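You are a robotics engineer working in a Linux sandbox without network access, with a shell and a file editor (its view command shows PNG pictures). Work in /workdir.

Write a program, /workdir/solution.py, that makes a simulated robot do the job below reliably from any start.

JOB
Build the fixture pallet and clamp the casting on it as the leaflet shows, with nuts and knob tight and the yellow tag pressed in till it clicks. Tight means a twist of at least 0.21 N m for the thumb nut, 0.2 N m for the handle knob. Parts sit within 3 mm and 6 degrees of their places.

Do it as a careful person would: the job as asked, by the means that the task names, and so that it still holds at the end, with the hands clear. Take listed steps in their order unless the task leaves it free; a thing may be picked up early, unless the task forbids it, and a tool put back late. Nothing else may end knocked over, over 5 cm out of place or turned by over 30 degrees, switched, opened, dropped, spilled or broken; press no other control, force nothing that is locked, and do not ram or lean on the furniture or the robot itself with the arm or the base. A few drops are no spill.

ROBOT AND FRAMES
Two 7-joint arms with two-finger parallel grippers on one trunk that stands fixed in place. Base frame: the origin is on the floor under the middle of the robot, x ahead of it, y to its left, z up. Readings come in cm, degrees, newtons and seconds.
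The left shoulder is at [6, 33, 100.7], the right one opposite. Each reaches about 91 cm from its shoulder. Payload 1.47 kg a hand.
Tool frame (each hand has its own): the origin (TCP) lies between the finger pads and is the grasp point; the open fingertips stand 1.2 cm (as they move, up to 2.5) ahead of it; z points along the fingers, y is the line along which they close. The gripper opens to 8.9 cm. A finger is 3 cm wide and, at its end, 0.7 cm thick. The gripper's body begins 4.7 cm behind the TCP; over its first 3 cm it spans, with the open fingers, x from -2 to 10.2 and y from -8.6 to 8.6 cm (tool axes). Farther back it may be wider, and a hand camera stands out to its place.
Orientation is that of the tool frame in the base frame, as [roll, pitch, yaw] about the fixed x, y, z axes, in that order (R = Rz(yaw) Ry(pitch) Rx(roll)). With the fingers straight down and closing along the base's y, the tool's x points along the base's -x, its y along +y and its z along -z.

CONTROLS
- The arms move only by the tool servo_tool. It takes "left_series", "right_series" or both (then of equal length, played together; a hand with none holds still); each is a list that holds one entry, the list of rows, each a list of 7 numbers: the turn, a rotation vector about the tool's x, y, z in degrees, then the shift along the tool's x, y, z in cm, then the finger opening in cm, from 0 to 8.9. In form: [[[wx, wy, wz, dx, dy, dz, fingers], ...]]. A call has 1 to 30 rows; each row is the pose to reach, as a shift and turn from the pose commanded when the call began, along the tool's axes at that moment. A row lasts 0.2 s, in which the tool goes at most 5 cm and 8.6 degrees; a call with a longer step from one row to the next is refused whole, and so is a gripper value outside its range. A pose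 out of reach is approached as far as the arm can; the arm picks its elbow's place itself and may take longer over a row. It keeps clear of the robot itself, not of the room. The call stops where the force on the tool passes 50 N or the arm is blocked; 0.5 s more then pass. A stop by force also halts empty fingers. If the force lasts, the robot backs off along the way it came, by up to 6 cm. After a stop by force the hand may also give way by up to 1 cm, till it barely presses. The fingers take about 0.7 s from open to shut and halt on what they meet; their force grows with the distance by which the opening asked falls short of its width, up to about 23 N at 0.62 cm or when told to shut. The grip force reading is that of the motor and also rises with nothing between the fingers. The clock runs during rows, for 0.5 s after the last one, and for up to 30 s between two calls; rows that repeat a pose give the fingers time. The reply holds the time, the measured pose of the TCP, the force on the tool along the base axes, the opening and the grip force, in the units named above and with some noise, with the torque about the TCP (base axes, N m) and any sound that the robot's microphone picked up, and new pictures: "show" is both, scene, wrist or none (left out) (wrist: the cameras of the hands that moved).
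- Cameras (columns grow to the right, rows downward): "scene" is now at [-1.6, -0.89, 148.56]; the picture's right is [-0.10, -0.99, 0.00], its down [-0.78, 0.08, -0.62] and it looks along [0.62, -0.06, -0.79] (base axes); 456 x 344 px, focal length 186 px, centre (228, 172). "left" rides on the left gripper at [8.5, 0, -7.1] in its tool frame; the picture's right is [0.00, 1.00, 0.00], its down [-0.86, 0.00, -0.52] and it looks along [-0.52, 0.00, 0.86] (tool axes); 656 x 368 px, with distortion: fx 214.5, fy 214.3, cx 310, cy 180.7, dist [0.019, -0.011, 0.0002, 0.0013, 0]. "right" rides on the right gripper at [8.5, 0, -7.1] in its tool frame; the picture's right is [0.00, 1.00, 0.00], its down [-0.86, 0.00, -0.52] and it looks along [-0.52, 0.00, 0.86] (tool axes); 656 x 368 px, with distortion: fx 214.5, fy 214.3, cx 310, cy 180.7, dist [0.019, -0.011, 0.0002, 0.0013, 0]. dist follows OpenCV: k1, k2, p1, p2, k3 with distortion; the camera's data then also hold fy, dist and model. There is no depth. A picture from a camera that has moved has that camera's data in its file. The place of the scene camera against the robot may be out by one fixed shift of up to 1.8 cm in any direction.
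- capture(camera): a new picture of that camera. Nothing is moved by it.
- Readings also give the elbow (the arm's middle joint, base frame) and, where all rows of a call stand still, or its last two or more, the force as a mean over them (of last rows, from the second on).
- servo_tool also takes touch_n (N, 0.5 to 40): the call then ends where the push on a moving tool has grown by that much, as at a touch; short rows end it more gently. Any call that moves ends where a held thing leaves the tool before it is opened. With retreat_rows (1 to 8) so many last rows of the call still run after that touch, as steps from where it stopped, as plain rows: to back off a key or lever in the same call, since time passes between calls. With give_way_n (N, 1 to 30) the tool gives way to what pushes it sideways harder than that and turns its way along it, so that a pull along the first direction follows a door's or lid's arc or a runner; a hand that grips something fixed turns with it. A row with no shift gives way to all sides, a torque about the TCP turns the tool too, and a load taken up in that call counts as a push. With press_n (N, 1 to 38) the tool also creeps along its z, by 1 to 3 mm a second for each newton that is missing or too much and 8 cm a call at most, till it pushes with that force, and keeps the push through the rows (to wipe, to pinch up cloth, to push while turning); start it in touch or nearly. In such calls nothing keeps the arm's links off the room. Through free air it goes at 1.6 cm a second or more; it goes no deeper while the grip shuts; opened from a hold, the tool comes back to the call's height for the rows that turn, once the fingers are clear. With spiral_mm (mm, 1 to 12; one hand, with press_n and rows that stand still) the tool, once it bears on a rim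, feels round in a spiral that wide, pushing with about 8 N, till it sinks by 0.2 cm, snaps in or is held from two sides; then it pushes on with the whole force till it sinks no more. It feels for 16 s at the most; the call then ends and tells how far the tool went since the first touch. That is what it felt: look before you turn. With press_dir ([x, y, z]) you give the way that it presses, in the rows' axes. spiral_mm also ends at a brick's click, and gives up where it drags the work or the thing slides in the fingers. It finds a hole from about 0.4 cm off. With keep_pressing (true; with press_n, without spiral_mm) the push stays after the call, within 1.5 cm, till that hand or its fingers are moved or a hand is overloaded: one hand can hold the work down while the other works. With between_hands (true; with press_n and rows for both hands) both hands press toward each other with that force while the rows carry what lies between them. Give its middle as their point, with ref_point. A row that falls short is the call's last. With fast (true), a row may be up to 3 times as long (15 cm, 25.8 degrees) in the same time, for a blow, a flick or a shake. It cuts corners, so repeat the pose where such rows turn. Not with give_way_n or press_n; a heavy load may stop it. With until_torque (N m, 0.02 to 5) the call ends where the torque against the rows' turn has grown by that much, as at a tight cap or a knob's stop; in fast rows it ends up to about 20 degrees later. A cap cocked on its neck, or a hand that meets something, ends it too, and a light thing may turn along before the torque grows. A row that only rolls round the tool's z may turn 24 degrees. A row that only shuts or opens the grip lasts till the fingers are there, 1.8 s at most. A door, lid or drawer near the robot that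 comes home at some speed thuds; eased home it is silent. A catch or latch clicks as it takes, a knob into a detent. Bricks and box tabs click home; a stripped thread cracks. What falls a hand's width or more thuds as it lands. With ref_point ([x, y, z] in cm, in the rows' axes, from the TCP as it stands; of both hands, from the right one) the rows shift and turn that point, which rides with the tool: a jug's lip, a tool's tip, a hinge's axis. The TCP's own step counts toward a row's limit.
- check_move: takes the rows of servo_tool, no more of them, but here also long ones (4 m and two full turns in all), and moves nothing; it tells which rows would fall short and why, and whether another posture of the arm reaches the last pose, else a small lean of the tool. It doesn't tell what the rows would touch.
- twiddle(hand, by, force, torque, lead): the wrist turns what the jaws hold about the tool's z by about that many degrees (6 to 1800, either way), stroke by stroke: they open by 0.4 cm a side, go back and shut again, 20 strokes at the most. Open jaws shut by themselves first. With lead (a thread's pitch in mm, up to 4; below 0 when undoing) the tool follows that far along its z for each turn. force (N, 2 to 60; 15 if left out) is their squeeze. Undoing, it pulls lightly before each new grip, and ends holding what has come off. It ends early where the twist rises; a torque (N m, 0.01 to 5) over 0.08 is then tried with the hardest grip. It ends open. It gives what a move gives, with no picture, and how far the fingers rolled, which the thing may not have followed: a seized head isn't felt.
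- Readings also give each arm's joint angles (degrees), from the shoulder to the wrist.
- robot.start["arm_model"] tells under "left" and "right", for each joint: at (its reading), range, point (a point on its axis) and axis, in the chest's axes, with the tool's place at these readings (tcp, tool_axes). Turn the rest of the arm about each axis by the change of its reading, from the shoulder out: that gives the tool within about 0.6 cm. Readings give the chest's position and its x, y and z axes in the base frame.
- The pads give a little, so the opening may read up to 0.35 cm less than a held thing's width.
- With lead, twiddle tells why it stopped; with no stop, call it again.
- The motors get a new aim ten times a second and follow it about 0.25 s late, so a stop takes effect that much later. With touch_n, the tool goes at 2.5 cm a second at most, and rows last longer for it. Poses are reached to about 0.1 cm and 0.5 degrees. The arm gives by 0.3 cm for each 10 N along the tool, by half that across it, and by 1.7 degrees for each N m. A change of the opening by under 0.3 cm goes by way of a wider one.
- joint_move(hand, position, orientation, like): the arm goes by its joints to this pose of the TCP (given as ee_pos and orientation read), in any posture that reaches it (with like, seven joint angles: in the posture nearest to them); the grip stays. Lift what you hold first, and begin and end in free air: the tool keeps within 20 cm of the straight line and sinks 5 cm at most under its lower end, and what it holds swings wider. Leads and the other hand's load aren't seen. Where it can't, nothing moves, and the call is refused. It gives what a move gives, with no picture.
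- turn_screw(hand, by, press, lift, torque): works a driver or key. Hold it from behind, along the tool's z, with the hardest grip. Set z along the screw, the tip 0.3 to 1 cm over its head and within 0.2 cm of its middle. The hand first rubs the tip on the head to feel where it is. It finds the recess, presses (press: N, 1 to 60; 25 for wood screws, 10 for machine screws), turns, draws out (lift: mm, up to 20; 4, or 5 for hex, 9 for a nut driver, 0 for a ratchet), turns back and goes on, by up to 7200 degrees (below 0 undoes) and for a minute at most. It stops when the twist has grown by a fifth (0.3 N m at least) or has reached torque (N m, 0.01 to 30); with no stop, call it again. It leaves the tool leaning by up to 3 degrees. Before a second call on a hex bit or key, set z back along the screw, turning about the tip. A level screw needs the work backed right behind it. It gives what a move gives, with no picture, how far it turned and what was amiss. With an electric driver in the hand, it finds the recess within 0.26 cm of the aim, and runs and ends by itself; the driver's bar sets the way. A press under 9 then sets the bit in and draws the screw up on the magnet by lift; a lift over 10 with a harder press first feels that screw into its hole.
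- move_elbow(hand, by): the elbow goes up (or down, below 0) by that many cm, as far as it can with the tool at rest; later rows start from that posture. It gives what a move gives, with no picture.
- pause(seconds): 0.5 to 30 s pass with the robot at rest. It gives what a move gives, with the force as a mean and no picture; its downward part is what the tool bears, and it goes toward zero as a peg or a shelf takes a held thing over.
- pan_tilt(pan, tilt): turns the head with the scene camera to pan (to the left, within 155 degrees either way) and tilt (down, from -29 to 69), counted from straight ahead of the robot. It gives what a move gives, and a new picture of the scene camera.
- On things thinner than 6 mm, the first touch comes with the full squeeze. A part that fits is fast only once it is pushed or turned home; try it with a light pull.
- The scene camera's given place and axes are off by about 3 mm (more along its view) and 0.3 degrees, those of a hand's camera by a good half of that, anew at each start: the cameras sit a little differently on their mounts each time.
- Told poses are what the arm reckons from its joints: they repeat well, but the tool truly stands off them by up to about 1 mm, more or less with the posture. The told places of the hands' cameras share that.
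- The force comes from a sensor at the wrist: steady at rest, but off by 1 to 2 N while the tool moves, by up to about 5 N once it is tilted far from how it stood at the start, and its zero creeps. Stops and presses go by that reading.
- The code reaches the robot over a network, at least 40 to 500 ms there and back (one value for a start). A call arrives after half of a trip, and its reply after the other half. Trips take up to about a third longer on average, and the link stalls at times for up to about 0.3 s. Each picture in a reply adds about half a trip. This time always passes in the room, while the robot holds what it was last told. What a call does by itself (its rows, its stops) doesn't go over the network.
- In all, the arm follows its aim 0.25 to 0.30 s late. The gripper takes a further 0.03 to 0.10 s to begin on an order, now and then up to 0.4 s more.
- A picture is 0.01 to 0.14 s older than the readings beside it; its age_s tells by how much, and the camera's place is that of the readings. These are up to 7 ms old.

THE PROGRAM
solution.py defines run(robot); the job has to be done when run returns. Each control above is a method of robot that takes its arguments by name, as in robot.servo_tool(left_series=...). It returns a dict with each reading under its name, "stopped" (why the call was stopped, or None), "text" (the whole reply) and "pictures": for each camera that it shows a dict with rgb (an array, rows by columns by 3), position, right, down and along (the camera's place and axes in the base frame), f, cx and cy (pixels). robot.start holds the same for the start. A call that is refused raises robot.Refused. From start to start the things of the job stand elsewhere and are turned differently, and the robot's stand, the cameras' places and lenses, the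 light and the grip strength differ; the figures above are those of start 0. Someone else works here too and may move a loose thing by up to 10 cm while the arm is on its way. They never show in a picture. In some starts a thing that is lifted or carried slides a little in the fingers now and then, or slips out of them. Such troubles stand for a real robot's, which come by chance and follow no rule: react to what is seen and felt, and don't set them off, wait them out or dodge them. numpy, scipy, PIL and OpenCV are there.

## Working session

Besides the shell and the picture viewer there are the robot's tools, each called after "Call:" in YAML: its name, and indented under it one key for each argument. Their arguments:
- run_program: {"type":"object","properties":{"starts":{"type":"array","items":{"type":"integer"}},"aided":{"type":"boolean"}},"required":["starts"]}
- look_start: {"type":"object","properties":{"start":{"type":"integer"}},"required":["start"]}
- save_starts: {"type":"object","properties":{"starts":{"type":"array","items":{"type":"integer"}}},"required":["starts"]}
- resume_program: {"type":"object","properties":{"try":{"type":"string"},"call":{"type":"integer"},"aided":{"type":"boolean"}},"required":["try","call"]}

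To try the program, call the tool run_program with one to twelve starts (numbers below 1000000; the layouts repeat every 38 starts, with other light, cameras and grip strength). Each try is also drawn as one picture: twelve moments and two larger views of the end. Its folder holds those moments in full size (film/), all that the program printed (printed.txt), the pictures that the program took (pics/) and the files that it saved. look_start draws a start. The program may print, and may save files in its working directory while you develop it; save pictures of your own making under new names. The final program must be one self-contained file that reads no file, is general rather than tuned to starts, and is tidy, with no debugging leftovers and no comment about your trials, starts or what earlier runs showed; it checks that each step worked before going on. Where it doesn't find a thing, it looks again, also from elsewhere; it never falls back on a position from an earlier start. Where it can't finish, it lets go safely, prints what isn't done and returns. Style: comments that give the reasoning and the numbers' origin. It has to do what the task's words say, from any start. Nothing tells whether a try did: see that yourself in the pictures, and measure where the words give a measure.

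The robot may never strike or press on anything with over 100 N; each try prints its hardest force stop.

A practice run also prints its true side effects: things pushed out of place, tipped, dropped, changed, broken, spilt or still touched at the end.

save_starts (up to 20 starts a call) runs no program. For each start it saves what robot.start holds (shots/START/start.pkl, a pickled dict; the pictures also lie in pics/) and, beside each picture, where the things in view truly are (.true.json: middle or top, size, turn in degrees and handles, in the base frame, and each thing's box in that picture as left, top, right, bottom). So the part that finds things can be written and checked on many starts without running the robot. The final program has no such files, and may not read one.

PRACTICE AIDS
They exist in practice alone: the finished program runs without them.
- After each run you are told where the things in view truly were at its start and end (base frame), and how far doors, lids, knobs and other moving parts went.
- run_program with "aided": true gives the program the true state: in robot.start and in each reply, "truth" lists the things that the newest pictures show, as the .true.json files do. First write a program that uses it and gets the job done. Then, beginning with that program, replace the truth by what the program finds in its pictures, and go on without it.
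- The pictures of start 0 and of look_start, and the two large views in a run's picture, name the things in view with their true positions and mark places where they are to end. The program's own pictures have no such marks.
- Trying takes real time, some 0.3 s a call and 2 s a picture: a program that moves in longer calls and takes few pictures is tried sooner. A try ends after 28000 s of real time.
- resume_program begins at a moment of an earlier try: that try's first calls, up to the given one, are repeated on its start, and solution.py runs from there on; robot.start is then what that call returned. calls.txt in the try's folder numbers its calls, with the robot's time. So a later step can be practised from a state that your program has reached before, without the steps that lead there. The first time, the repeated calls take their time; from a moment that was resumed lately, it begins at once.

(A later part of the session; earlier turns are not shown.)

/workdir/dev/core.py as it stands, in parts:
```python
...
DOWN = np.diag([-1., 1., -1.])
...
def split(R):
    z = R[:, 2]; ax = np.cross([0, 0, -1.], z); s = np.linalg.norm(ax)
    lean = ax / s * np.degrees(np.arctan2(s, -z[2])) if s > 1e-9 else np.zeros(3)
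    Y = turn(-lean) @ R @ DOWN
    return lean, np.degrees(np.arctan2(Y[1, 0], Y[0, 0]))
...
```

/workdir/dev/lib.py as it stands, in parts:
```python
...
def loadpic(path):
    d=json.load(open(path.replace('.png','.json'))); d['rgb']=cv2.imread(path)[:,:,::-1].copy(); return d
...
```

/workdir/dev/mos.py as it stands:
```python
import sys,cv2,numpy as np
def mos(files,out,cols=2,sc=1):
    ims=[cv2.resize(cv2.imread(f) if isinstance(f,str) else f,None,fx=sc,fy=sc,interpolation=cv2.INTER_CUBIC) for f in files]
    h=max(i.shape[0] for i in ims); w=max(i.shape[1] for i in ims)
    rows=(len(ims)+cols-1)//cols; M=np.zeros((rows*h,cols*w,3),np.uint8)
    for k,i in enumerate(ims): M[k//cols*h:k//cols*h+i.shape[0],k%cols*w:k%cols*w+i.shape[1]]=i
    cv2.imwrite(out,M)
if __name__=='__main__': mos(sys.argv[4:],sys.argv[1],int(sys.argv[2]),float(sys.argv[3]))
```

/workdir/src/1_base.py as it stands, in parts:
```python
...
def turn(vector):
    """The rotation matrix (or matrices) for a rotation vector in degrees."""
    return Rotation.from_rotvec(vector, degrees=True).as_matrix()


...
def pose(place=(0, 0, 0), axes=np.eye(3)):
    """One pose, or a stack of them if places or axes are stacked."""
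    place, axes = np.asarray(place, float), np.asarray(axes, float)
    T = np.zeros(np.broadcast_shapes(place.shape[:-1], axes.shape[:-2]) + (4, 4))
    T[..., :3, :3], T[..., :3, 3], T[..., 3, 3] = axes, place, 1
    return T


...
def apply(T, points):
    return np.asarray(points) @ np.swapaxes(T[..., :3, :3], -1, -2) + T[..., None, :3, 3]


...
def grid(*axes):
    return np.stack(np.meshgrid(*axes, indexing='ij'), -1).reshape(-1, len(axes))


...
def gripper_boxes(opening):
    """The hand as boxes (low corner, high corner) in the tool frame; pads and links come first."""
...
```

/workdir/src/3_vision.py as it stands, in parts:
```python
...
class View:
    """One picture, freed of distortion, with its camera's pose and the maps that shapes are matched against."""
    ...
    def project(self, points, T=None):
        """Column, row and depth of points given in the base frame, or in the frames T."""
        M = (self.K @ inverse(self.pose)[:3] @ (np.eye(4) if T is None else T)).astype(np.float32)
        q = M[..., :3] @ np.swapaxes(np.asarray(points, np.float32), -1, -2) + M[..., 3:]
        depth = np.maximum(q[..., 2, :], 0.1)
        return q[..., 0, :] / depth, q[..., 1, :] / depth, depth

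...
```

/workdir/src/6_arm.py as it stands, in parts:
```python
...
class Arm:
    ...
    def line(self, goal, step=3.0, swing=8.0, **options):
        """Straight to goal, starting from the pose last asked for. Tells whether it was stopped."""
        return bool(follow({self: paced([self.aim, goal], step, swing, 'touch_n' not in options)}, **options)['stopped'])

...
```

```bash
            scene = View(self.robot.pan_tilt(pan=pan, tilt=48)['pictures']['scene'])
            rough = rough_pallet(scene)
            if rough is not None:
                views = self.sweep(rough)
                pallet, errors, sightings = calibrate(views, rough)
                if sightings >= 6:
                    break
        else:
            raise Mishap('the pallet is not to be seen')
        scene.told[:3, 3] += pallet[:3, 3] - rough[:3, 3]
        for side, arm in self.arms.items():
            arm.mount, arm.error = views[side][0].mount, errors[side]
            arm.read(arm.reply)
            for view in views[side]:
                view.told[:3, 3] -= arm.error
        views = views['left'] + views['right']
        self.world = World(pallet)
        self.world.find_rack(views)
        self.world.find_leaflet(views, scene)
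        self.world.identify(self.world.things, views)
        note('survey', pallet[:3, 3], bearing(pallet[:3, 0]), errors, sightings, self.world)  # dev

    def survey_again(self):
        for arm in self.arms.values():
            self.fly(arm, PARKED[arm.side])
        views = sum(self.sweep(self.world.pallet).values(), [])
        self.world.find_rack(views)
        self.world.identify([thing for thing in self.world.things if not thing.placed], views)
        note('survey again', self.world)  # dev

    def look_at(self, place, seen=(), distance=17):
        """A picture of a place, from a side that differs from those already seen."""
        choices, obstacles = [], self.obstacles()
        lean, roll = grid((0, 20, 40), np.arange(-150, 151, 30)).T
        for side, arm in self.arms.items():
            axes = reaching(side, place, lean, roll)
            tools = pose(place - axes @ (CAMERA + distance * SIGHT), axes)
            tools = raised(tools, obstacles.lifts(tools, OPEN))
            eyes = apply(tools, [CAMERA])[:, 0]
            far, turned = difference(tools, arm.at)
            cost = strain(side, tools) + far / 25 + turned / 180 + np.linalg.norm(eyes - place, axis=1) / 8 \
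                + ramp(angle(eyes - place, Z), 35, 70) * 3
            cost += 4 * ramp(-np.min([angle(eyes - place, v.eye - place) for v in seen] + [90 + 0 * cost], 0), -45, 0)
            sight = place + (eyes - place)[:, None] * np.linspace(0.25, 0.9, 12)[:, None]
            cost += 3 * (sight[..., 2] < obstacles.top(sight, 0.8)).any(1)
            choices.append((cost.min(), side, tools[cost.argmin()]))
        cost, side, tool = min(choices, key=lambda choice: choice[0])
        if not np.isfinite(cost):
            raise Mishap('a place is out of sight')
        self.travel(self.arms[side], tool, show='wrist')
        return self.arms[side].view()

    def seek(self, thing, place, views=()):
        """Looks for a thing that was moved or dropped near place; if it isn't there, all over the table."""
        views = list(views)
        for _ in range(2):
            views.append(self.look_at(place, views, 27))
            self.world.identify([thing], views, place, 16)
            note('seek', thing)  # dev
            if thing.merit > 0.75 * SURE[thing.shape]:
                return
        self.survey_again()

    def confirm(self, thing, view):
        """Corrects a thing's pose from a close picture; one in doubt is also seen from another side."""
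        world, shape, place = self.world, thing.shape, thing.place
        world.hide([view], world.others(thing))
        T, score = world.refine(shape, thing.pose, [view], 0.25)
        snap(f'look {score:.2f} was {thing.merit:.2f} {T[:3, 3] - place}', shape, T, view)  # dev
        stayed = np.linalg.norm(T[:3, 3] - place) < 0.7 and score > max(0.5 * thing.merit, 0.2)
        if stayed and (thing.checked or abs(T[2, 2]) > 0.999 and world.sure(Thing(shape, T, score + 0.08))):
            thing.pose, thing.checked = thing.pose if thing.leaning else T, True
        else:
            views = [view, self.look_at(place, [view])]
            world.identify([thing], views, place, 3)
            note('second look', thing)  # dev
            [snap(f'second {thing.merit:.2f}', shape, thing.pose, v) for v in views if thing.pose is not None]  # dev
            thing.checked = thing.merit > 0.55 * SURE[shape]
            if not thing.checked:
                self.seek(thing, place, views)
        self.notice(view, thing)

    def notice(self, view, known):
        """Follows up other loose things that the picture no longer shows where they were."""
        world = self.world
        for thing in world.others(known):
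            if thing.placed or thing.shape is CASTING or np.linalg.norm(view.eye - thing.place) > 28:
                continue
            world.hide([view], world.others(thing))
            if view.sees(apply(thing.pose, thing.shape.surface[::5])).all() and \
                    world.refine(thing.shape, thing.pose, [view], 0.2)[1] < 0.3 * thing.merit:
                found = world.search(thing.shape, [view], world.others(thing), thing.place, 12, count=1)
                note('notice', thing, found[:1])  # dev
                if found and found[0].merit > 0.9 * SURE[thing.shape]:
                    thing.pose, thing.merit, thing.leaning, thing.checked = found[0].pose, found[0].merit, False, False

    def feel_hold(self, arm, view, sideways, down, pitch):
        """Corrects how the part sits in the fingers, which leave it free only in the plane of the pads.

        One picture hardly tells a slide down from one sideways, so each freedom has a likely size; a larger change
        is believed only if it fits clearly better.
        """
        shape, start = arm.held.shape, arm.at @ arm.hold
        level = unit(np.cross(arm.at[:3, 1], Z))
        axes = np.transpose([level, arm.at[:3, 1], np.cross(level, arm.at[:3, 1])])

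        def doubt(T):
            shift = (T[:, :3, 3] - start[:3, 3]) @ axes
            change = np.c_[shift[:, 0] / sideways, shift[:, 2] / down, difference(T, start)[1] / pitch]
            return 0.05 * (1 - np.exp(-change ** 2 / 4)).sum(1)

        T, score = max((fit(shape, start, [view], reach, axes, 8, doubt, True) for reach in
                        ((sideways, 0, down, 0, pitch, 0), (0.25, 0, 0.5, 0, 7, 0))), key=lambda result: result[1])
        snap(f'hold {score:.2f} {(T[:3, 3] - start[:3, 3]) @ axes} {turn_of(T[:3, :3] @ start[:3, :3].T) @ axes[:, 1]:.1f}', shape, T, view)  # dev
        if score > 0.15:
            arm.hold = inverse(arm.at) @ T

    def bush_offset(self, view, seat):
        """The arm's error at this posture, from how the bushes near the seat appear shifted."""
        shifts, weights = [np.zeros(3)], [0.1]
        for k, u, v in sight_bushes(view, self.world.pallet, 0.4):
            bush, ray = self.world.on_pallet(BUSHES[k]), view.pose[:3, :3] @ inverse(view.K) @ (u, v, 1)
            shifts.append(view.eye + ray * (bush[2] - view.eye[2]) / ray[2] - bush)
            weights.append(1 / (1 + np.linalg.norm((bush - seat[:3, 3])[:2]) / 3))
            note('  bush', k, shifts[-1], weights[-1])  # dev
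        return np.average(shifts, 0, weights)

    # ---------------------------------------------------------------- taking and putting

    def fetch(self, planner, things):
        """Picks up the best of the things; returns the plan that it was picked up for."""
        looked = None
        for _ in range(7):
            things = [thing for thing in things if thing.pose is not None]
            if not things:
                raise Mishap(f'no {planner.shape.name} is to be seen')
            plan = planner.best(things)
            note('plan', plan)  # dev
            if not np.isfinite(plan.cost):
                self.make_room(things)
                continue
            arm, thing = self.arms[plan.side], plan.thing
            arm.opening = OPEN
            hover = self.above(arm, plan.grasp)
            far, turned = difference(arm.at, hover)
            # A picture from where the hand now is cancels most of the arm's and the camera's errors.
            if looked == (thing, arm) and thing.checked and far < 6 and turned < 35:
                self.pick(arm, plan)
                return plan
            self.travel(arm, hover, show='wrist')
            self.confirm(thing, arm.view())
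            looked = thing, arm
            things = [thing] if thing.checked else [t for t in self.world.things if t.shape is thing.shape and not t.placed]
        raise Mishap(f'the {planner.shape.name} does not hold still in the pictures')

    def make_room(self, things):
        """Moves aside the neighbour that keeps the fingers from the things."""
        pairs = [(np.linalg.norm(other.place - thing.place) - other.shape.radius, thing, other) for thing in things
                 for other in self.world.others(thing) if not other.placed and other.shape is not CASTING]
        for distance, thing, other in sorted(pairs, key=lambda pair: pair[0]):
            planner = Planner(self.world, self.arms, other.shape, None, 0)
            if distance < 9 and np.isfinite(planner.best([other]).cost):
                self.set_down(self.fetch(planner, [other]))
                return
        raise Mishap(f'there is no way to grip the {things[0].shape.name}')

    def pick(self, arm, plan):
        thing, grasp = plan.thing, plan.grasp
        roomy = self.obstacles(thing).room(grasp[None], hand_points(plan.width, plan.width + 4 * CLEARANCE)[0], 0.2)[0] > 0.12
        arm.opening = min(plan.width + (4 if roomy else 2) * CLEARANCE, OPEN)
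        # Quickly to 1 cm over whatever stands near the fingers, and from there by feel.
        near = raised(grasp, 1 - min(self.obstacles().room(grasp[None], np.vstack(hand_points(plan.width, OPEN)[:2]), 1.6)[0], -1))
        over = raised(near, max(arm.at[2, 3] - near[2, 3], 0))
        arm.aim = arm.at
        follow({arm: np.concatenate([paced([arm.at, over]), [over], paced([over, near], 2.5)])})
        arm.settle(near, 0.05)
        if arm.lower(grasp[2, 3] + 0.08, 7, 0.5) > 0.3:
            thing.checked = False
            raise Mishap(f'the fingers met something on the way to the {thing.shape.name}')
        error = (inverse(arm.at) @ grasp)[:3, 3]
        arm.grip(0, show='wrist')
        note('gripped', arm.gap, error)  # dev
        if not -0.4 < arm.gap - plan.width < 0.3:
            arm.grip(min(max(plan.width, arm.gap) + 2 * CLEARANCE, OPEN))
            thing.checked = False
            raise Mishap(f'the fingers did not close well on the {thing.shape.name}')
        arm.held, arm.hold, arm.width = thing, pose(error * (1, 0, 1)) @ plan.hold, float(arm.gap)
        if thing.shape is CASTING:
            arm.hold = arm.hold @ inverse(SAGGING)
        else:
            self.feel_hold(arm, arm.view(), 0.1, 0.04, 6 if thing.leaning else 1)
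        thing.pose, thing.checked = None, False
        # Slowly at first, since it may be on a pin or in a hole.
        arm.line(raised(arm.aim, {SLEEVE: 4, CASTING: 7}.get(thing.shape, 1.5)), 1.0)

    def still_held(self, arm):
        if abs(arm.gap - arm.width) > 0.35:
            raise Mishap(f'the {arm.held.shape.name} slipped from the fingers')

    def carry(self, arm, goal, height):
        """Brings the held part to that height over goal and sees how it sits in the fingers now."""
        self.still_held(arm)
        self.travel(arm, raised(goal, height) @ inverse(arm.hold), show='wrist')
        self.still_held(arm)
        view = arm.view()
        if arm.held.shape is not CASTING:
            self.feel_hold(arm, view, 0.03, 0.08, 0.7)
            return view
        for reach in (0.7, 0.2):        # its sag changes as the hand leans to level it
            T, score = fit(CASTING, arm.at @ arm.hold, [view], np.array([1, 1, 1, 6, 6, 4]) * reach, rounds=12)
            snap(f'casting {score:.2f} {(T - arm.at @ arm.hold)[:3, 3]} {turn_of(T[:3, :3] @ (arm.at @ arm.hold)[:3, :3].T)}', CASTING, T, view)  # dev
            if score < 0.3:
                raise Mishap('the casting is not seen well in the hand')
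            arm.hold = inverse(arm.at) @ T
            arm.aim = arm.at
            arm.line(raised(goal, height if reach > 0.5 else 4) @ inverse(arm.hold), 1.0, 2.5)
            arm.grip(0, show='wrist')
            view = arm.view()
        arm.hold = inverse(arm.at) @ fit(CASTING, arm.at @ arm.hold, [view], (0.15, 0.15, 0.15, 1, 1, 1), rounds=10)[0]
        return view

    def let_go(self, arm, T):
        """Opens the fingers, leaving the part at T, and returns a picture of it from above."""
        thing, arm.held = arm.held, None
        thing.pose, thing.leaning = T, False
        arm.grip(min(arm.gap + 2 * CLEARANCE + 0.1, OPEN))
        self.withdraw(arm)
        arm.grip(OPEN, show='wrist')
        return arm.view()

    def set_down(self, plan):
        """Puts the held part on a free spot, to be gripped anew."""
        arm = self.arms[plan.side]
        self.carry(arm, plan.goal, 3)
        tool = plan.goal @ inverse(arm.hold)
        arm.settle(raised(tool, 0.6), 0.1)
        arm.lower(tool[2, 3] - 0.2, 4, 0.2)
        self.let_go(arm, pose((*(arm.at @ arm.hold)[:2, 3], plan.goal[2, 3]), plan.goal[:3, :3]))

    def insert(self, arm, step, seat):
        """Lowers the held part into its bush or onto its stud; returns how far above the seat it stays."""
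        tool = seat @ inverse(arm.hold)
        arm.settle(raised(tool, step.entry + 0.35))
        caught = step.entry - (0.12 if step.screwed else 0.4)
        for peck in PECKS @ turn(Z * bearing(tool[:3, 0])).T:
            if peck.any():
                up = raised(arm.aim, 0.25)
                follow({arm: np.array([up, pose((*(tool[:2, 3] + peck[:2]), up[2, 3]), tool[:3, :3])])})
            left = arm.lower(tool[2, 3] + step.drop, 5, 0.3 if step.entry < 2 else 0.5)
            note(f'  insert peck {peck[:2]} left {left:.2f} of {step.entry:.2f}', (arm.at - tool)[:2, 3], arm.force)  # dev
            self.still_held(arm)
            if left + step.drop < caught:
                return left if left < 0.2 or step.screwed else arm.lower(tool[2, 3] + step.drop, 12)
        raise Mishap(f'the {step.shape.name} does not go in')

    def click(self, arm, seat):
        """Presses the tag home, harder and harder till it is heard to click."""
        for force in (15, 25, 35):
            arm.lower((seat @ inverse(arm.hold))[2, 3] - 1.3, force, 0.15)
            note('  press', force, arm.at @ arm.hold[:, 3] - seat[:, 3], arm.heard)  # dev
            if 'click' in arm.heard:
                return
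        note('the tag did not click')  # dev

    # ---------------------------------------------------------------- screwing

    def start_thread(self, arm, seat):
        """Turns the held nut with a light push till a pull shows that the thread has caught."""
        middle = (arm.at @ arm.hold)[:3, 3]
        for _ in range(4):
            arc = pose(middle) @ spin(Z, -np.arange(10, 201, 10)) @ pose(-middle) @ arm.aim
            free = np.isfinite(strain(arm.side, arc) + self.obstacles().cost(arc, arm.width))
            degrees = max(10 * np.argmin(np.r_[free, False]), 50)
            arm.line(raised(arm.aim, -0.13))        # 4 N, by the arm's give
            turned, _ = arm.swivel(middle, degrees, PITCH * degrees / 360, until_torque=0.15)
            pushing = arm.force[2]
            arm.line(raised(arm.aim, 0.13))
            before = arm.force[2]
            arm.line(raised(arm.aim, 0.22))
            note(f'  thread turned {turned:.0f} push {pushing} then {before} pull {arm.force[2]}', arm.at @ arm.hold[:, 3] - seat[:, 3])  # dev
            self.still_held(arm)
            if before - arm.force[2] > 2.5:
                arm.line(raised(arm.aim, -0.22))
                return (arm.at @ arm.hold)[:3, 3]
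            arm.swivel(middle, -turned)
            arm.lower(arm.at[2, 3] - 1, 4, 0.2)
        raise Mishap(f'the {arm.held.shape.name} does not take the thread')

    def screwing_grip(self, thing, seat, arm):
        """The hand, its pose at the seat and the stroke that turn a nut fastest."""
        holds, _, costs = grips(thing.shape)
        poses = variants(thing.shape, seat)
        centred = np.linalg.norm(np.cross(holds[:, :3, 3] - Z * np.mean(HANDLES[thing.shape][0][2:]), holds[:, :3, 2]), axis=1) < 0.6
        table = handling(thing.shape, poses, self.obstacles(thing), 1.5, centred)
        stroke = 15 * room_to_turn(table)
        straight = (holds[:, 2, 2] < -0.999) & (abs(holds[:, 0, 3]) < 0.01)
        seconds = 360 * (0.4 / np.where(straight, 24, 8) + 4 / np.maximum(stroke, 1))       # for one turn
        cost = seconds / 8 + 0.3 * table + 2 * costs + 2 * (np.array(SIDES) != arm.side)[:, None, None]
        k, p, g = np.unravel_index(cost.argmin(), cost.shape)
        if not np.isfinite(cost.min()) or stroke[k, p, g] < 15:
            raise Mishap(f'there is no room to turn the {thing.shape.name}')
        return self.arms[SIDES[k]], poses[p] @ holds[g], stroke[k, p, g]

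    def tighten(self, thing, seat, arm):
        """Runs a nut that has caught down its thread, stroke by stroke, till it resists with TWIST."""
        middle, height = thing.place.copy(), thing.place[2] - seat[2, 3]
        width = HANDLES[thing.shape][0][1]
        former = arm
        arm, tool, stroke = self.screwing_grip(thing, pose((*middle[:2], seat[2, 3])), arm)
        note('screwing', arm.side, stroke, angle(tool[:3, 2], -Z), height)  # dev
        arm.opening = width + 2 * CLEARANCE + 0.1
        self.travel(arm, raised(tool, height + 2))
        arm.settle(raised(tool, height + 2))
        if arm.lower(tool[2, 3] + height + 0.08, 7, 0.5) > 0.3:
            raise Mishap(f'the fingers met something on the way to the {thing.shape.name}')
        arm.aim = pose((*tool[:2, 3], arm.aim[2, 3]), tool[:3, :3])
        total, tight = 0, False
        while not tight:
            if total > 360 * 16:
                raise Mishap(f'the {thing.shape.name} does not get tight')
            arm.grip(0)
            if abs(arm.gap - width) > 0.35:
                raise Mishap(f'the {thing.shape.name} is not on its stud')
            closed = arm.force  # dev
            turned, stopped = arm.swivel(middle, stroke, until_torque=0.12)
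            note(f'  stroke {total:.0f}+{turned:.0f} {stopped} h {height:.2f}', closed, arm.force, arm.torque)  # dev
            stops = 0
            while stopped and stroke - turned > 10 and not tight:
                more, stopped = arm.swivel(middle, min(stroke - turned, 120), pace=5, until_torque=TWIST)
                turned, stops = turned + more, stops + stopped
                note(f'   slow +{more:.0f} {stopped}', arm.force, arm.torque, arm.heard)  # dev
                tight = stops == 2
            total += turned
            arm.grip(width + 2 * CLEARANCE + 0.1)
            if not tight:
                sink = min(height, PITCH * turned / 360)
                arm.swivel(middle, -turned)
                arm.line(raised(arm.aim, -sink)) if sink > 0.01 else None
                height -= sink
        thing.pose = seat
        self.withdraw(arm)
        arm.grip(OPEN, show='wrist')
        return arm.view()

    # ---------------------------------------------------------------- the job

    def seated(self, thing, step, seat, view):
        """Makes sure from pictures that the part is on its seat; returns how far above it stands, or None if it's gone."""
        views = [view]
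        for _ in range(2):
            self.world.hide(views, [other for other in self.world.others(thing) if other.pose[2, 3] > seat[2, 3]
                                    or np.linalg.norm((other.place - seat[:3, 3])[:2]) > 3])
            reach = (0.06, 0.06, 0.2, 0, 0, 0 if step.shape.round else 3)
            T, score = max((fit(step.shape, raised(seat, up), views, reach, rounds=6) for up in span(0, step.entry, 0.8)),
                           key=lambda result: result[1] - 0.05 * (result[0][2, 3] > seat[2, 3] + 0.3))
            snap(f'seated {score:.2f} {(T - seat)[:3, 3]} {difference(T, seat)[1]:.1f}', step.shape, T, views[-1])  # dev
            if score > 0.55 * SURE[step.shape] and T[2, 3] < seat[2, 3] + 0.3:
                break
            if len(views) == 1:
                views.append(self.look_at(seat[:3, 3], views))
        return T[2, 3] - seat[2, 3] if score > 0.4 * SURE[step.shape] else None

    def fit_part(self, step):
        world = self.world
        seat = world.pallet @ step.seat
        planner = Planner(world, self.arms, step.shape, raised(seat, step.drop), step.lift, step.screwed)
        things = [thing for thing in world.things if thing.shape is step.shape and not thing.placed]
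        if all(thing.pose is None for thing in things):
            self.survey_again()
        for _ in range(5):
            plan = self.fetch(planner, things)
            if plan.final:
                break
            self.set_down(plan)
            things = [plan.thing]
        else:
            raise Mishap(f'the {step.shape.name} does not come to lie well')
        arm, thing = self.arms[plan.side], plan.thing
        goal = raised(plan.goal, -step.drop)
        view = self.carry(arm, goal, 7.5 if step.shape is CASTING else step.entry + (3.5 if step.entry < 2 else 2))
        if step.seat[2, 3] + step.shape.low < 0 and step.shape is not BLOCK:
            goal = pose(self.bush_offset(view, goal)) @ goal
        left = self.insert(arm, step, goal)
        if step.shape is TAG:
            self.click(arm, goal)
        if step.screwed:
            middle = self.start_thread(arm, goal)
            thing.pose, arm.held = pose(middle), None
            arm.grip(arm.gap + 2 * CLEARANCE + 0.1)
            view = self.tighten(thing, seat, arm)
        else:
            view = self.let_go(arm, seat)
        proud = self.seated(thing, step, seat, view)
        note('fitted', step.shape.name, left, proud)  # dev
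        thing.placed = True

    def recover(self):
        """After a mishap: the hands go up, and what they hold is put down or, if it has fallen, looked for."""
        for arm in self.arms.values():
            arm.aim = arm.at
            self.withdraw(arm)
            thing = arm.held
            if thing and abs(arm.gap - arm.width) < 0.35:
                self.put_aside(arm)
            arm.held = None
            arm.grip(OPEN)
            if thing and thing.pose is None:
                self.seek(thing, np.r_[arm.at[:2, 3], TABLE + 2])

    def put_aside(self, arm):
        thing = arm.held
        spots, _ = Planner(self.world, self.arms, thing.shape, None, 0).spots(thing, 20)
        now = arm.at @ arm.hold
        goals = self.world.settled(thing.shape, pose(np.reshape(spots, (-1, 3)), now[:3, :3]))
        tools = goals @ inverse(arm.hold)
        cost = strain(arm.side, raised(tools, 8)) + self.obstacles().cost(tools, arm.width) + difference(tools, arm.at)[0] / 30
        if len(cost) and np.isfinite(cost.min()):
            self.set_down(Plan(0, thing, arm.side, now, 0, goals[cost.argmin()], False))


def run(robot):
    job, left = Job(robot), list(STEPS)
    begin(job, left)  # dev
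    try:
        job.survey()
        while left:
            for attempt in range(5):
                try:
                    if attempt:
                        job.recover()
                    job.fit_part(left[0])
                    break
                except (Mishap, robot.Refused) as mishap:
                    print(f'{left[0].shape.name}: {mishap}')
                    note('MISHAP', mishap)  # dev
            else:
                raise Mishap('giving up')
            left.pop(0)
    except (Mishap, robot.Refused) as mishap:
        print(f'Stopped: {mishap}. Not done:', ', '.join(step.shape.name for step in left))
    for arm in job.arms.values():
        job.fly(arm, PARKED[arm.side])
E
python - <<'E'
p='/workdir/src/7_plan.py'; s=open(p).read()
s=s.replace("SAG = 17            # by which the casting hangs down from a grip on its rim\n","SAGGING = RIM @ spin(X, -17) @ inverse(RIM)     # the casting hangs down by about 17 degrees from a grip on its rim\n")
s=s.replace("            sag = RIM @ spin(X, -SAG) @ inverse(RIM) if shape is CASTING else np.eye(4)\n","            sag = SAGGING if shape is CASTING else np.eye(4)\n")
open(p,'w').write(s)
p='/workdir/src/6_arm.py'; s=open(p).read()
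s=s.replace("        self.held = self.hold = None                        # the thing in the hand and its pose in the tool frame\n","        self.held = self.hold = self.width = None           # the thing in the hand, its pose in the tool frame, the gap\n        self.heard = ''\n")
s=s.replace("        self.reply = reply\n","        self.reply = reply\n        self.heard += ' '.join(line for line in reply['text'].lower().splitlines() if 'click' in line or 'crack' in line)\n")
open(p,'w').write(s)
E
cat > dev/t12.py <<'E'
"""offline planner test: plays the whole job on the survey data with ideal moves"""
from lib import *
cv2.setNumThreads(1)
class A: pass
def one(run):
    views,scene,truth,P,err=calibrated(run); W=World(P); W.rack,W.leaflet=pickle.load(open(run+'/fix.pkl','rb'))
    for th,(n,T,m,l) in zip(W.things,pickle.load(open(run+'/found.pkl','rb'))): th.pose,th.merit,th.leaning=T,m,l
    arms={s:A() for s in SIDES}
    for s in SIDES: arms[s].at=PARKED[s]; arms[s].side=s
    J=Job.__new__(Job); J.world=W; J.arms=arms
    out=f'{run[-7:]} P={P[:2,3].round(0)}: '; t0=time.time()
    for st in STEPS:
        seat=P@st.seat; pl=Planner(W,arms,st.shape,raised(seat,st.drop),st.lift,st.screwed)
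        things=[t for t in W.things if t.shape is st.shape and not t.placed and t.pose is not None]
        out+=' '+st.shape.name.split()[-1][:4]+':'
        if not things: out+='NONE'; continue
        for hop in range(4):
            p=pl.best(things)
            if not np.isfinite(p.cost): out+=f'INF(goal {pl.at_goal.min():.1f}, start {[float(pl.at_start(t)[1].min().round(1)) for t in things]} {[t.place.round(1).tolist() for t in things]})'; break
            out+=f'{p.side[0]}{p.cost:.1f}'
            a,b=angle(p.grasp[:3,2],-Z),angle((p.goal@inverse(p.hold))[:3,2],-Z)
            if a>1 or b>1: out+=f'[{a:.0f},{b:.0f}]'
            p.thing.pose=p.goal; p.thing.leaning=False; things=[p.thing]
            if p.final: break
            out+='>'
        p.thing.pose=seat; p.thing.placed=True
        if st.screwed:
            try:
                arm,tool,stroke=J.screwing_grip(p.thing,seat,arms[p.side]); out+=f'({arm.side[0]}{stroke}@{angle(tool[:3,2],-Z):.0f})'
            except Mishap as m: out+='(NOSCREW)'
    return out+f' {time.time()-t0:.0f}s'
if __name__=='__main__':
    from multiprocessing import Pool
    with Pool(2) as p:
        for o in p.imap(one,RUNS if len(sys.argv)<2 else [r for r in RUNS if r.split('start')[1] in sys.argv[1:]]): print(o)
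E
time OPENBLAS_NUM_THREADS=1 python dev/t12.py
```

```text
_start1 P=[58.  1.]:  post:r1.0[15,15] post:r0.5[15,15] post:r0.1 post:r0.9[15,15] tag:r1.2 ball:r3.1[30,30] pill:r0.9 spig:r0.6 nut:l0.2(l300@0) bloc:INF(goal inf, start [0.9] [[46.7, 28.5, 75.1]]) knob:l0.7(l300@0) slee:r3.1[45,45] slee:r3.0[30,30] cast:l1.3 fing:r7.7>l1.8 fing:INF(goal 0.4, start [0.4] [[36.0, -18.6, 74.9]]) wash:r2.8[30,30] wash:r1.7[15,15] nut:l2.6[30,30](l285@0) nut:r0.5(r300@0) 13s
start11 P=[63.  6.]:  post:l1.1[15,15] post:r1.2[30,30] post:r6.8>r3.0[30,60] post:r8.8[30,30]>r3.4[60,30] tag:r1.4 ball:r4.6[45,45] pill:INF(goal 0.4, start [inf] [[83.3, -34.9, 75.6]]) spig:l0.7 nut:l1.0(l300@0) bloc:INF(goal inf, start [0.7] [[55.0, 53.0, 75.1]]) knob:l0.6[15,15](l135@0) slee:r4.7[30,30] slee:r3.0[30,30] cast:l1.2 fing:l2.9[15,15] fing:l3.4 wash:l2.5[30,30] wash:r1.6 nut:r4.0>l1.9[15,15](l135@15) nut:r1.0(r300@0) 25s
start12 P=[58.  6.]:  post:l0.7[15,15] post:r0.6[15,15] post:r0.1 post:r0.9[15,15] tag:r1.5 ball:r5.2[15,15] pill:r1.3[15,15] spig:l0.7 nut:r1.2[15,15](r300@0) bloc:INF(goal inf, start [1.0] [[41.5, 35.2, 75.1]]) knob:l0.8(l300@0) slee:r3.5[30,30] slee:r3.0[30,30] cast:l1.2 fing:l1.8 fing:r2.1 wash:l2.2[15,15] wash:r1.6[15,15] nut:r8.3[29,15]>l4.3[30,60](l300@0) nut:r10.0[47,45]>r3.1[60,30](r270@0) 14s
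start21 P=[53. 11.]:  post:l0.6[15,15] post:r0.8[15,15] post:r1.0[15,15] post:l4.7[45,45] tag:r2.5 ball:l2.5[15,15] pill:l0.9 spig:l0.9 nut:l0.6(l300@0) bloc:l2.7 knob:l0.5(l135@0) slee:l3.3[30,30] slee:r3.0[30,30] cast:l1.3 fing:l1.8 fing:INF(goal 0.4, start [inf] [[44.3, -2.2, 74.5]]) wash:l1.7 wash:r1.8[15,15] nut:r2.8[30,30](l285@0) nut:r0.9(r300@0) 13s
start22 P=[58. 11.]:  post:l2.1[15,15] post:r1.1[30,30] post:r0.5[15,15] post:r3.8[45,45] tag:r2.8[30,30] ball:r3.4[45,45] pill:l1.0 spig:l0.8 nut:l1.3[15,15](l300@0) bloc:INF(goal inf, start [1.1] [[44.5, 47.5, 75.1]]) knob:l0.5(l150@0) slee:r3.9[30,30] slee:r3.0[30,30] cast:l1.3 fing:l1.7 fing:INF(goal 0.4, start [inf] [[58.5, -1.3, 74.5]]) wash:l1.7 wash:r1.7[15,15] nut:r3.7[15,15]>l0.3(l285@0) nut:r6.6[30,30]>l2.9[60,30](l300@0) 14s
start24 P=[53. 11.]:  post:r1.5[15,15] post:r0.5[15,15] post:r0.1 post:INF(goal 0.0, start [inf] [[37.8, 0.4, 74.9]]) tag:r1.5 ball:r2.6[15,15] pill:r4.2[44,45] spig:l0.9 nut:l0.2(l285@0) bloc:INF(goal inf, start [1.2] [[37.5, 38.7, 75.1]]) knob:l0.6(l135@0) slee:l3.1[30,30] slee:r3.0[30,30] cast:l1.3 fing:l1.7 fing:r1.7 wash:l1.7 wash:r1.8[15,15] nut:l1.4(l300@0) nut:r0.7[15,15](r300@0) 12s
_start3 P=[58. 11.]:  post:l0.6[15,15] post:l0.7[15,15] post:r0.5[15,15] post:r0.7 tag:r1.6 ball:r3.5[45,45] pill:r3.1[15,15] spig:l0.8 nut:l0.7(l300@0) bloc:INF(goal inf, start [1.0] [[45.9, 48.1, 75.1]]) knob:l0.7(l135@0) slee:r3.8[30,30] slee:r3.0[30,30] cast:l1.3 fing:r3.6[30,30] fing:INF(goal 0.4, start [inf] [[46.7, -3.2, 75.2]]) wash:l1.9[15,15] wash:r1.8 nut:l4.5[30,30](l285@0) nut:l6.1>l2.9[60,30](l300@0) 12s
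start33 P=[58. 11.]:  post:l0.8[15,15] post:r1.0[15,15] post:r0.5[15,15] post:r1.1[15,15] tag:r3.0[45,45] ball:r4.3[45,45] pill:r1.2[15,15] spig:l0.8 nut:l1.6[15,15](l300@0) bloc:l2.8[15,15] knob:l0.6(l150@0) slee:l3.7[30,30] slee:r3.0[30,30] cast:l1.2 fing:l1.8 fing:r2.0[5,0] wash:l1.6 wash:r1.5 nut:r2.7>l0.3(l285@0) nut:r4.3[9,0]>r0.2(r300@0) 14s
_start4 P=[63. 11.]:  post:l0.9[15,15] post:l0.7[15,15] post:r0.6[15,15] post:r1.1 tag:r3.8[45,45] ball:r4.8[45,45] pill:r1.8[15,15] spig:l0.7 nut:r2.3[15,15](l300@0) bloc:INF(goal inf, start [0.5] [[58.4, 50.8, 75.1]]) knob:l0.5(l150@0) slee:l5.2[45,45] slee:r2.8[30,30] cast:l1.3 fing:r5.8>l2.6 fing:l2.8[15,15] wash:l2.1[15,15] wash:r1.7 nut:r5.1[15,15]>l1.6[15,15](l270@0) nut:r7.4[12,15]>r3.9[60,30](r300@0) 21s
_start6 P=[68. 11.]:  post:l1.6[15,15] post:r2.4[30,30] post:r1.2[30,30] post:l3.0[30,30] tag:r3.4[45,45] ball:INF(goal 2.4, start [inf] [[83.3, -29.5, 76.7]]) pill:l2.1[30,30] spig:l1.1[15,15] nut:l0.9(l285@0) bloc:INF(goal inf, start [0.6] [[52.6, 45.0, 75.1]]) knob:l0.5(l150@0) slee:r7.0[15,15]>l3.0[45,45] slee:r3.0[30,30] cast:l1.6 fing:r7.9>l4.7[15,15] fing:INF(goal 0.4, start [inf] [[56.5, -1.6, 74.5]]) wash:l2.9[30,30] wash:r1.7 nut:r8.2[45,45]>l2.4[30,30](l120@30) nut:l5.4[60,60](l300@0) 19s
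_start8 P=[58.  1.]:  post:r1.0[15,15] post:r0.6[15,15] post:r1.5[30,30] post:r3.5[60,30] tag:r2.0 ball:r3.0[15,15] pill:r3.9[46,45] spig:l0.6 nut:r0.2(r285@0) bloc:INF(goal inf, start [1.1] [[47.2, 35.3, 75.1]]) knob:l0.7(l300@0) slee:r3.2[45,45] slee:r3.0[30,30] cast:l1.3 fing:r3.5[15,15] fing:r3.6[30,30] wash:r2.8[30,30] wash:r1.7[15,15] nut:r2.7[30,30](l300@0) nut:r0.5(r285@0) 11s
_start9 P=[63.  6.]:  post:l1.3[15,15] post:r1.2[30,30] post:r0.7[15,15] post:r2.1[30,30] tag:l2.1 ball:INF(goal 1.5, start [inf] [[82.2, 10.2, 76.7]]) pill:r7.0[15,15]>r2.8[60,30] spig:l0.8 nut:l1.0[15,15](l300@0) bloc:l2.7[15,15] knob:l0.7(l300@0) slee:r4.8[30,30] slee:r3.0[30,30] cast:l1.4 fing:l3.5[43,15] fing:INF(goal 0.4, start [inf] [[48.1, -8.0, 74.5]]) wash:l2.6[15,15] wash:r1.4 nut:r6.0[30,30]>l1.7[15,15](l135@15) nut:r3.8[30,30](r300@0) 22s
_start0 P=[63. -4.]:  post:r1.4[15,15] post:r0.6[15,15] post:r0.1 post:r1.6[15,15] tag:r3.8[30,30] ball:r3.3[15,15] pill:INF(goal 0.4, start [inf] [[80.3, -41.7, 76.3]]) spig:r0.8 nut:r1.5(r300@0) bloc:INF(goal inf, start [1.2] [[47.8, 32.6, 75.1]]) knob:l0.6(l300@0) slee:r3.3[45,45] slee:r3.0[30,30] cast:l1.3 fing:r3.4[30,30] fing:r1.5 wash:r2.9[30,30] wash:r1.7 nut:INF(goal 1.2, start [0.3, 2.1] [[41.2, -42.9, 75.2], [62.5, -19.0, 75.3]])(l120@30) nut:r7.0[41,15]>r2.9[60,30](r285@0) 14s
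start23 P=[53.  6.]:  post:r0.6[15,15] post:r0.7[15,15] post:r6.9>r3.0[30,60] post:r6.8[15,15]>r3.3[60,30] tag:r1.7 ball:INF(goal 0.5, start [inf] [[68.8, -2.6, 76.7]]) pill:r1.0 spig:l0.9 nut:l0.3(l300@0) bloc:INF(goal inf, start [1.3] [[36.2, 42.3, 75.1]]) knob:l0.7(l300@0) slee:r3.1[30,30] slee:r3.0[45,45] cast:l1.3 fing:l3.6[20,45] fing:r1.7 wash:l1.8[15,15] wash:r1.6[15,15] nut:l0.3(l300@0) nut:r0.2(r300@0) 13s
start32 P=[48. 11.]:  post:l0.6[15,15] post:r0.5[15,15] post:r0.5[15,15] post:r0.9[15,15] tag:r1.6 ball:l1.0 pill:r0.9 spig:l1.1[15,15] nut:r1.2[15,15](r285@0) bloc:INF(goal inf, start [0.9] [[33.2, 39.7, 75.1]]) knob:l0.9(l300@0) slee:r3.0[45,45] slee:r2.9[30,30] cast:l1.3 fing:l1.8 fing:l1.9 wash:l1.7 wash:r1.7[15,15] nut:l1.8[30,30](l300@0) nut:r4.6[42,15]>l0.3(l285@0) 11s
_start5 P=[68.  1.]:  post:r3.0[30,30] post:r1.4[30,30] post:r3.9[30,60] post:INF(goal 0.1, start [inf] [[83.8, -36.8, 74.9]]) tag:r4.1[45,45] ball:r5.4[45,45] pill:r1.5[15,15] spig:l1.4[15,15] nut:r1.9[15,15](r135@15) bloc:INF(goal inf, start [1.0] [[49.9, 53.6, 75.1]]) knob:l0.5(l135@0) slee:r5.8[60,60] slee:r3.0[30,30] cast:l1.3 fing:r6.4>l3.3[30,30] fing:r1.6 wash:l4.0[30,30] wash:r1.6 nut:r5.6>l2.8[30,30](l105@30) nut:r1.0(r285@0) 21s
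real	2m16.702s
user	4m11.195s
sys	0m1.498s
```

```bash
cd /workdir; ls runs/00[5-9]*/pics runs/010*/pics | head -120; ls pics | head -50; cat dev/m4.py | head -40
```

```text
runs/005_start14/pics:
000_left.json
000_left.png
000_right.json
000_right.png
000_scene.json
000_scene.png
005_left.json
005_left.png
007_left.json
007_left.png
010_left.json
010_left.png
012_left.json
012_left.png
014_left.json
014_left.png
016_left.json
016_left.png
019_left.json
019_left.png
021_left.json
021_left.png
023_left.json
023_left.png
026_left.json
026_left.png
028_left.json
028_left.png
030_left.json
030_left.png
032_left.json
032_left.png
035_left.json
035_left.png
037_left.json
037_left.png

runs/006_start14/pics:
000_left.json
000_left.png
000_right.json
000_right.png
000_scene.json
000_scene.png
005_right.json
005_right.png
007_right.json
007_right.png
009_right.json
009_right.png
012_right.json
012_right.png
014_right.json
014_right.png
017_right.json
017_right.png
019_right.json
019_right.png
021_right.json
021_right.png
028_right.json
028_right.png
030_right.json
030_right.png
032_right.json
032_right.png
039_left.json
039_left.png
042_left.json
042_left.png
046_left.json
046_left.png
049_left.json
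049_left.png
053_left.json
053_left.png
056_left.json
056_left.png
060_left.json
060_left.png
064_left.json
064_left.png

runs/007_start14/pics:
000_left.json
000_left.png
000_right.json
000_right.png
000_scene.json
000_scene.png
042_left.json
042_left.png
044_left.json
044_left.png
049_left.json
049_left.png
051_left.json
051_left.png

runs/008_start0/pics:
000_left.json
000_left.png
000_right.json
000_right.png
000_scene.json
000_scene.png
004_scene.json
004_scene.png
005_left.json
005_left.png
005_right.json
005_right.png
006_left.json
006_left.png
006_right.json
006_right.png
007_left.json
007_left.png
007_right.json
a.png
b.png
c.png
d.png
leaf0.png
leaf1.png
leaf2.png
scenes.png
import sys,glob; sys.path.insert(0,'dev')
from m2 import *
p,mL,mR=pickle.load(open('dev/cal14.pkl','rb'))
def side(c,P,z0,z1,w=2.0,S=70):
    d=np.array(P)-c['position'][:2]; d=unit(d); ex=np.array([d[1],-d[0],0])
    im=ortho(c,np.r_[P,z1]-w*ex,ex,[0,0,-1],2*w,z1-z0,S).copy()
    im=(255*(im/255.)**.7).astype(np.uint8)
    for z in np.arange(np.ceil(z0),z1): cv2.line(im,(0,int((z1-z)*S)),(25,int((z1-z)*S)),(255,0,255)); cv2.putText(im,str(int(z)),(0,int((z1-z)*S)-2),0,.5,(255,0,255))
    for x in np.arange(-2,2.1,.5): cv2.line(im,(int((w+x)*S),0),(int((w+x)*S),10 if x%1 else 20),(255,0,255))
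    return im
if __name__=='__main__':
  ims=[]
  for n in ('018','116','172'):
    c=mounted(load(f'runs/009_start14/pics/{n}_left.png'),mL); print(c['position'],c['along'])
    ims.append(side(c,[42,-16.05],93,104))
  for n in ('053','056'):
    c=mounted(load(f'runs/006_start14/pics/{n}_left.png'),mL); print(c['position'],c['along'])
  ims.append(side(c,[30.8,24.3],70,81,4.5))
  c=mounted(load(f'runs/006_start14/pics/060_left.png'),mL); print(c['position'],c['along'])
  ims.append(side(c,[30.1,51.6],70,81))
  save('pics/a.png',np.hstack(ims))
```

```bash
cd /workdir; cat > dev/t13.py <<'E'
from lib import *
ims=[]
for n in ('018','116','172'):
    v=View(loadpic(f'runs/009_start14/pics/{n}_left.png')); print(v.pose[:3,3],v.pose[:3,2])
    im=cv2.resize(v.rgb[:,:,::-1],None,fx=2.5,fy=2.5,interpolation=cv2.INTER_CUBIC); im=(255*(im/255.)**.6).astype(np.uint8)
    T=pose((42.04,-16.11,100.06),turn(Z*180)@DOWN)
    for lo,hi in gripper_boxes(2.08):
        c=grid(*zip(lo,hi))
        for a,b in itertools.combinations(c,2):
            if (a!=b).sum()==1:
                u,w,d=v.project(apply(T,[a,b])); cv2.line(im,(int(u[0]*2.5),int(w[0]*2.5)),(int(u[1]*2.5),int(w[1]*2.5)),(255,0,255),1)
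    ims.append(im); break
cv2.imwrite('pics/a.png',ims[0])
E
python dev/t13.py; ls runs/009_start14/pics | tr '\n' ' '; ls runs/010_start14/film
```

```text
[42.1  10.9  96.07] [-0.   -0.99 -0.16]
000_left.json 000_left.png 000_right.json 000_right.png 000_scene.json 000_scene.png 004_right.json 004_right.png 018_left.json 018_left.png 019_right.json 019_right.png 090_left.json 090_left.png 091_right.json 091_right.png 106_right.json 106_right.png 116_left.json 116_left.png 117_right.json 117_right.png 135_right.json 135_right.png 152_left.json 152_left.png 172_left.json 172_left.png 173_right.json 173_right.png 181_right.json 181_right.png 00_0s.png
01_24s.png
02_44s.png
03_67s.png
04_85s.png
05_113s.png
06_138s.png
07_176s.png
08_208s.png
09_260s.png
10_383s.png
11_462s.png
```

View /workdir/pics/a.png

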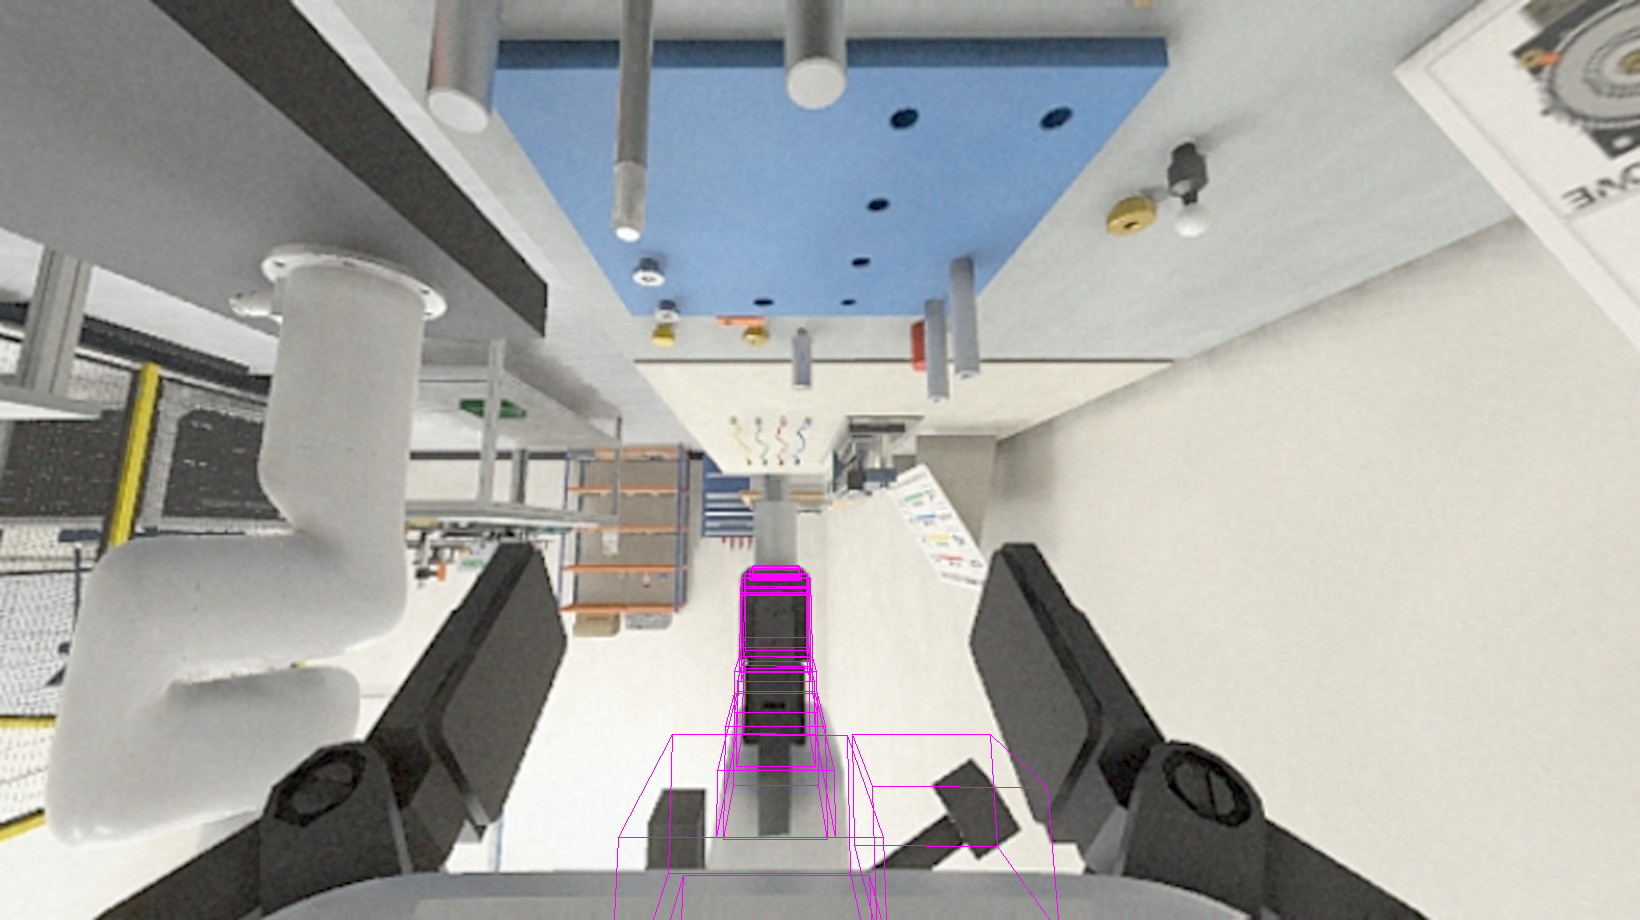

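```bash
cd /workdir; python - <<'E'
import cv2,glob,numpy as np
fs=sorted(glob.glob('runs/010_start14/film/*.png')); im=cv2.imread(fs[2]); print(im.shape)
a=[cv2.imread(f) for f in (fs[1],fs[7],fs[10])]
s=cv2.imread('runs/011_start3/pics/'+sorted(f.split('/')[-1] for f in glob.glob('runs/011_start3/pics/*scene.png'))[-1])
s=cv2.resize(s,(a[0].shape[1],a[0].shape[0]),interpolation=cv2.INTER_CUBIC)
cv2.imwrite('pics/a.png',np.vstack([np.hstack(a[:2]),np.hstack([a[2],s])]))
E
```

```text
(400, 640, 3)
```

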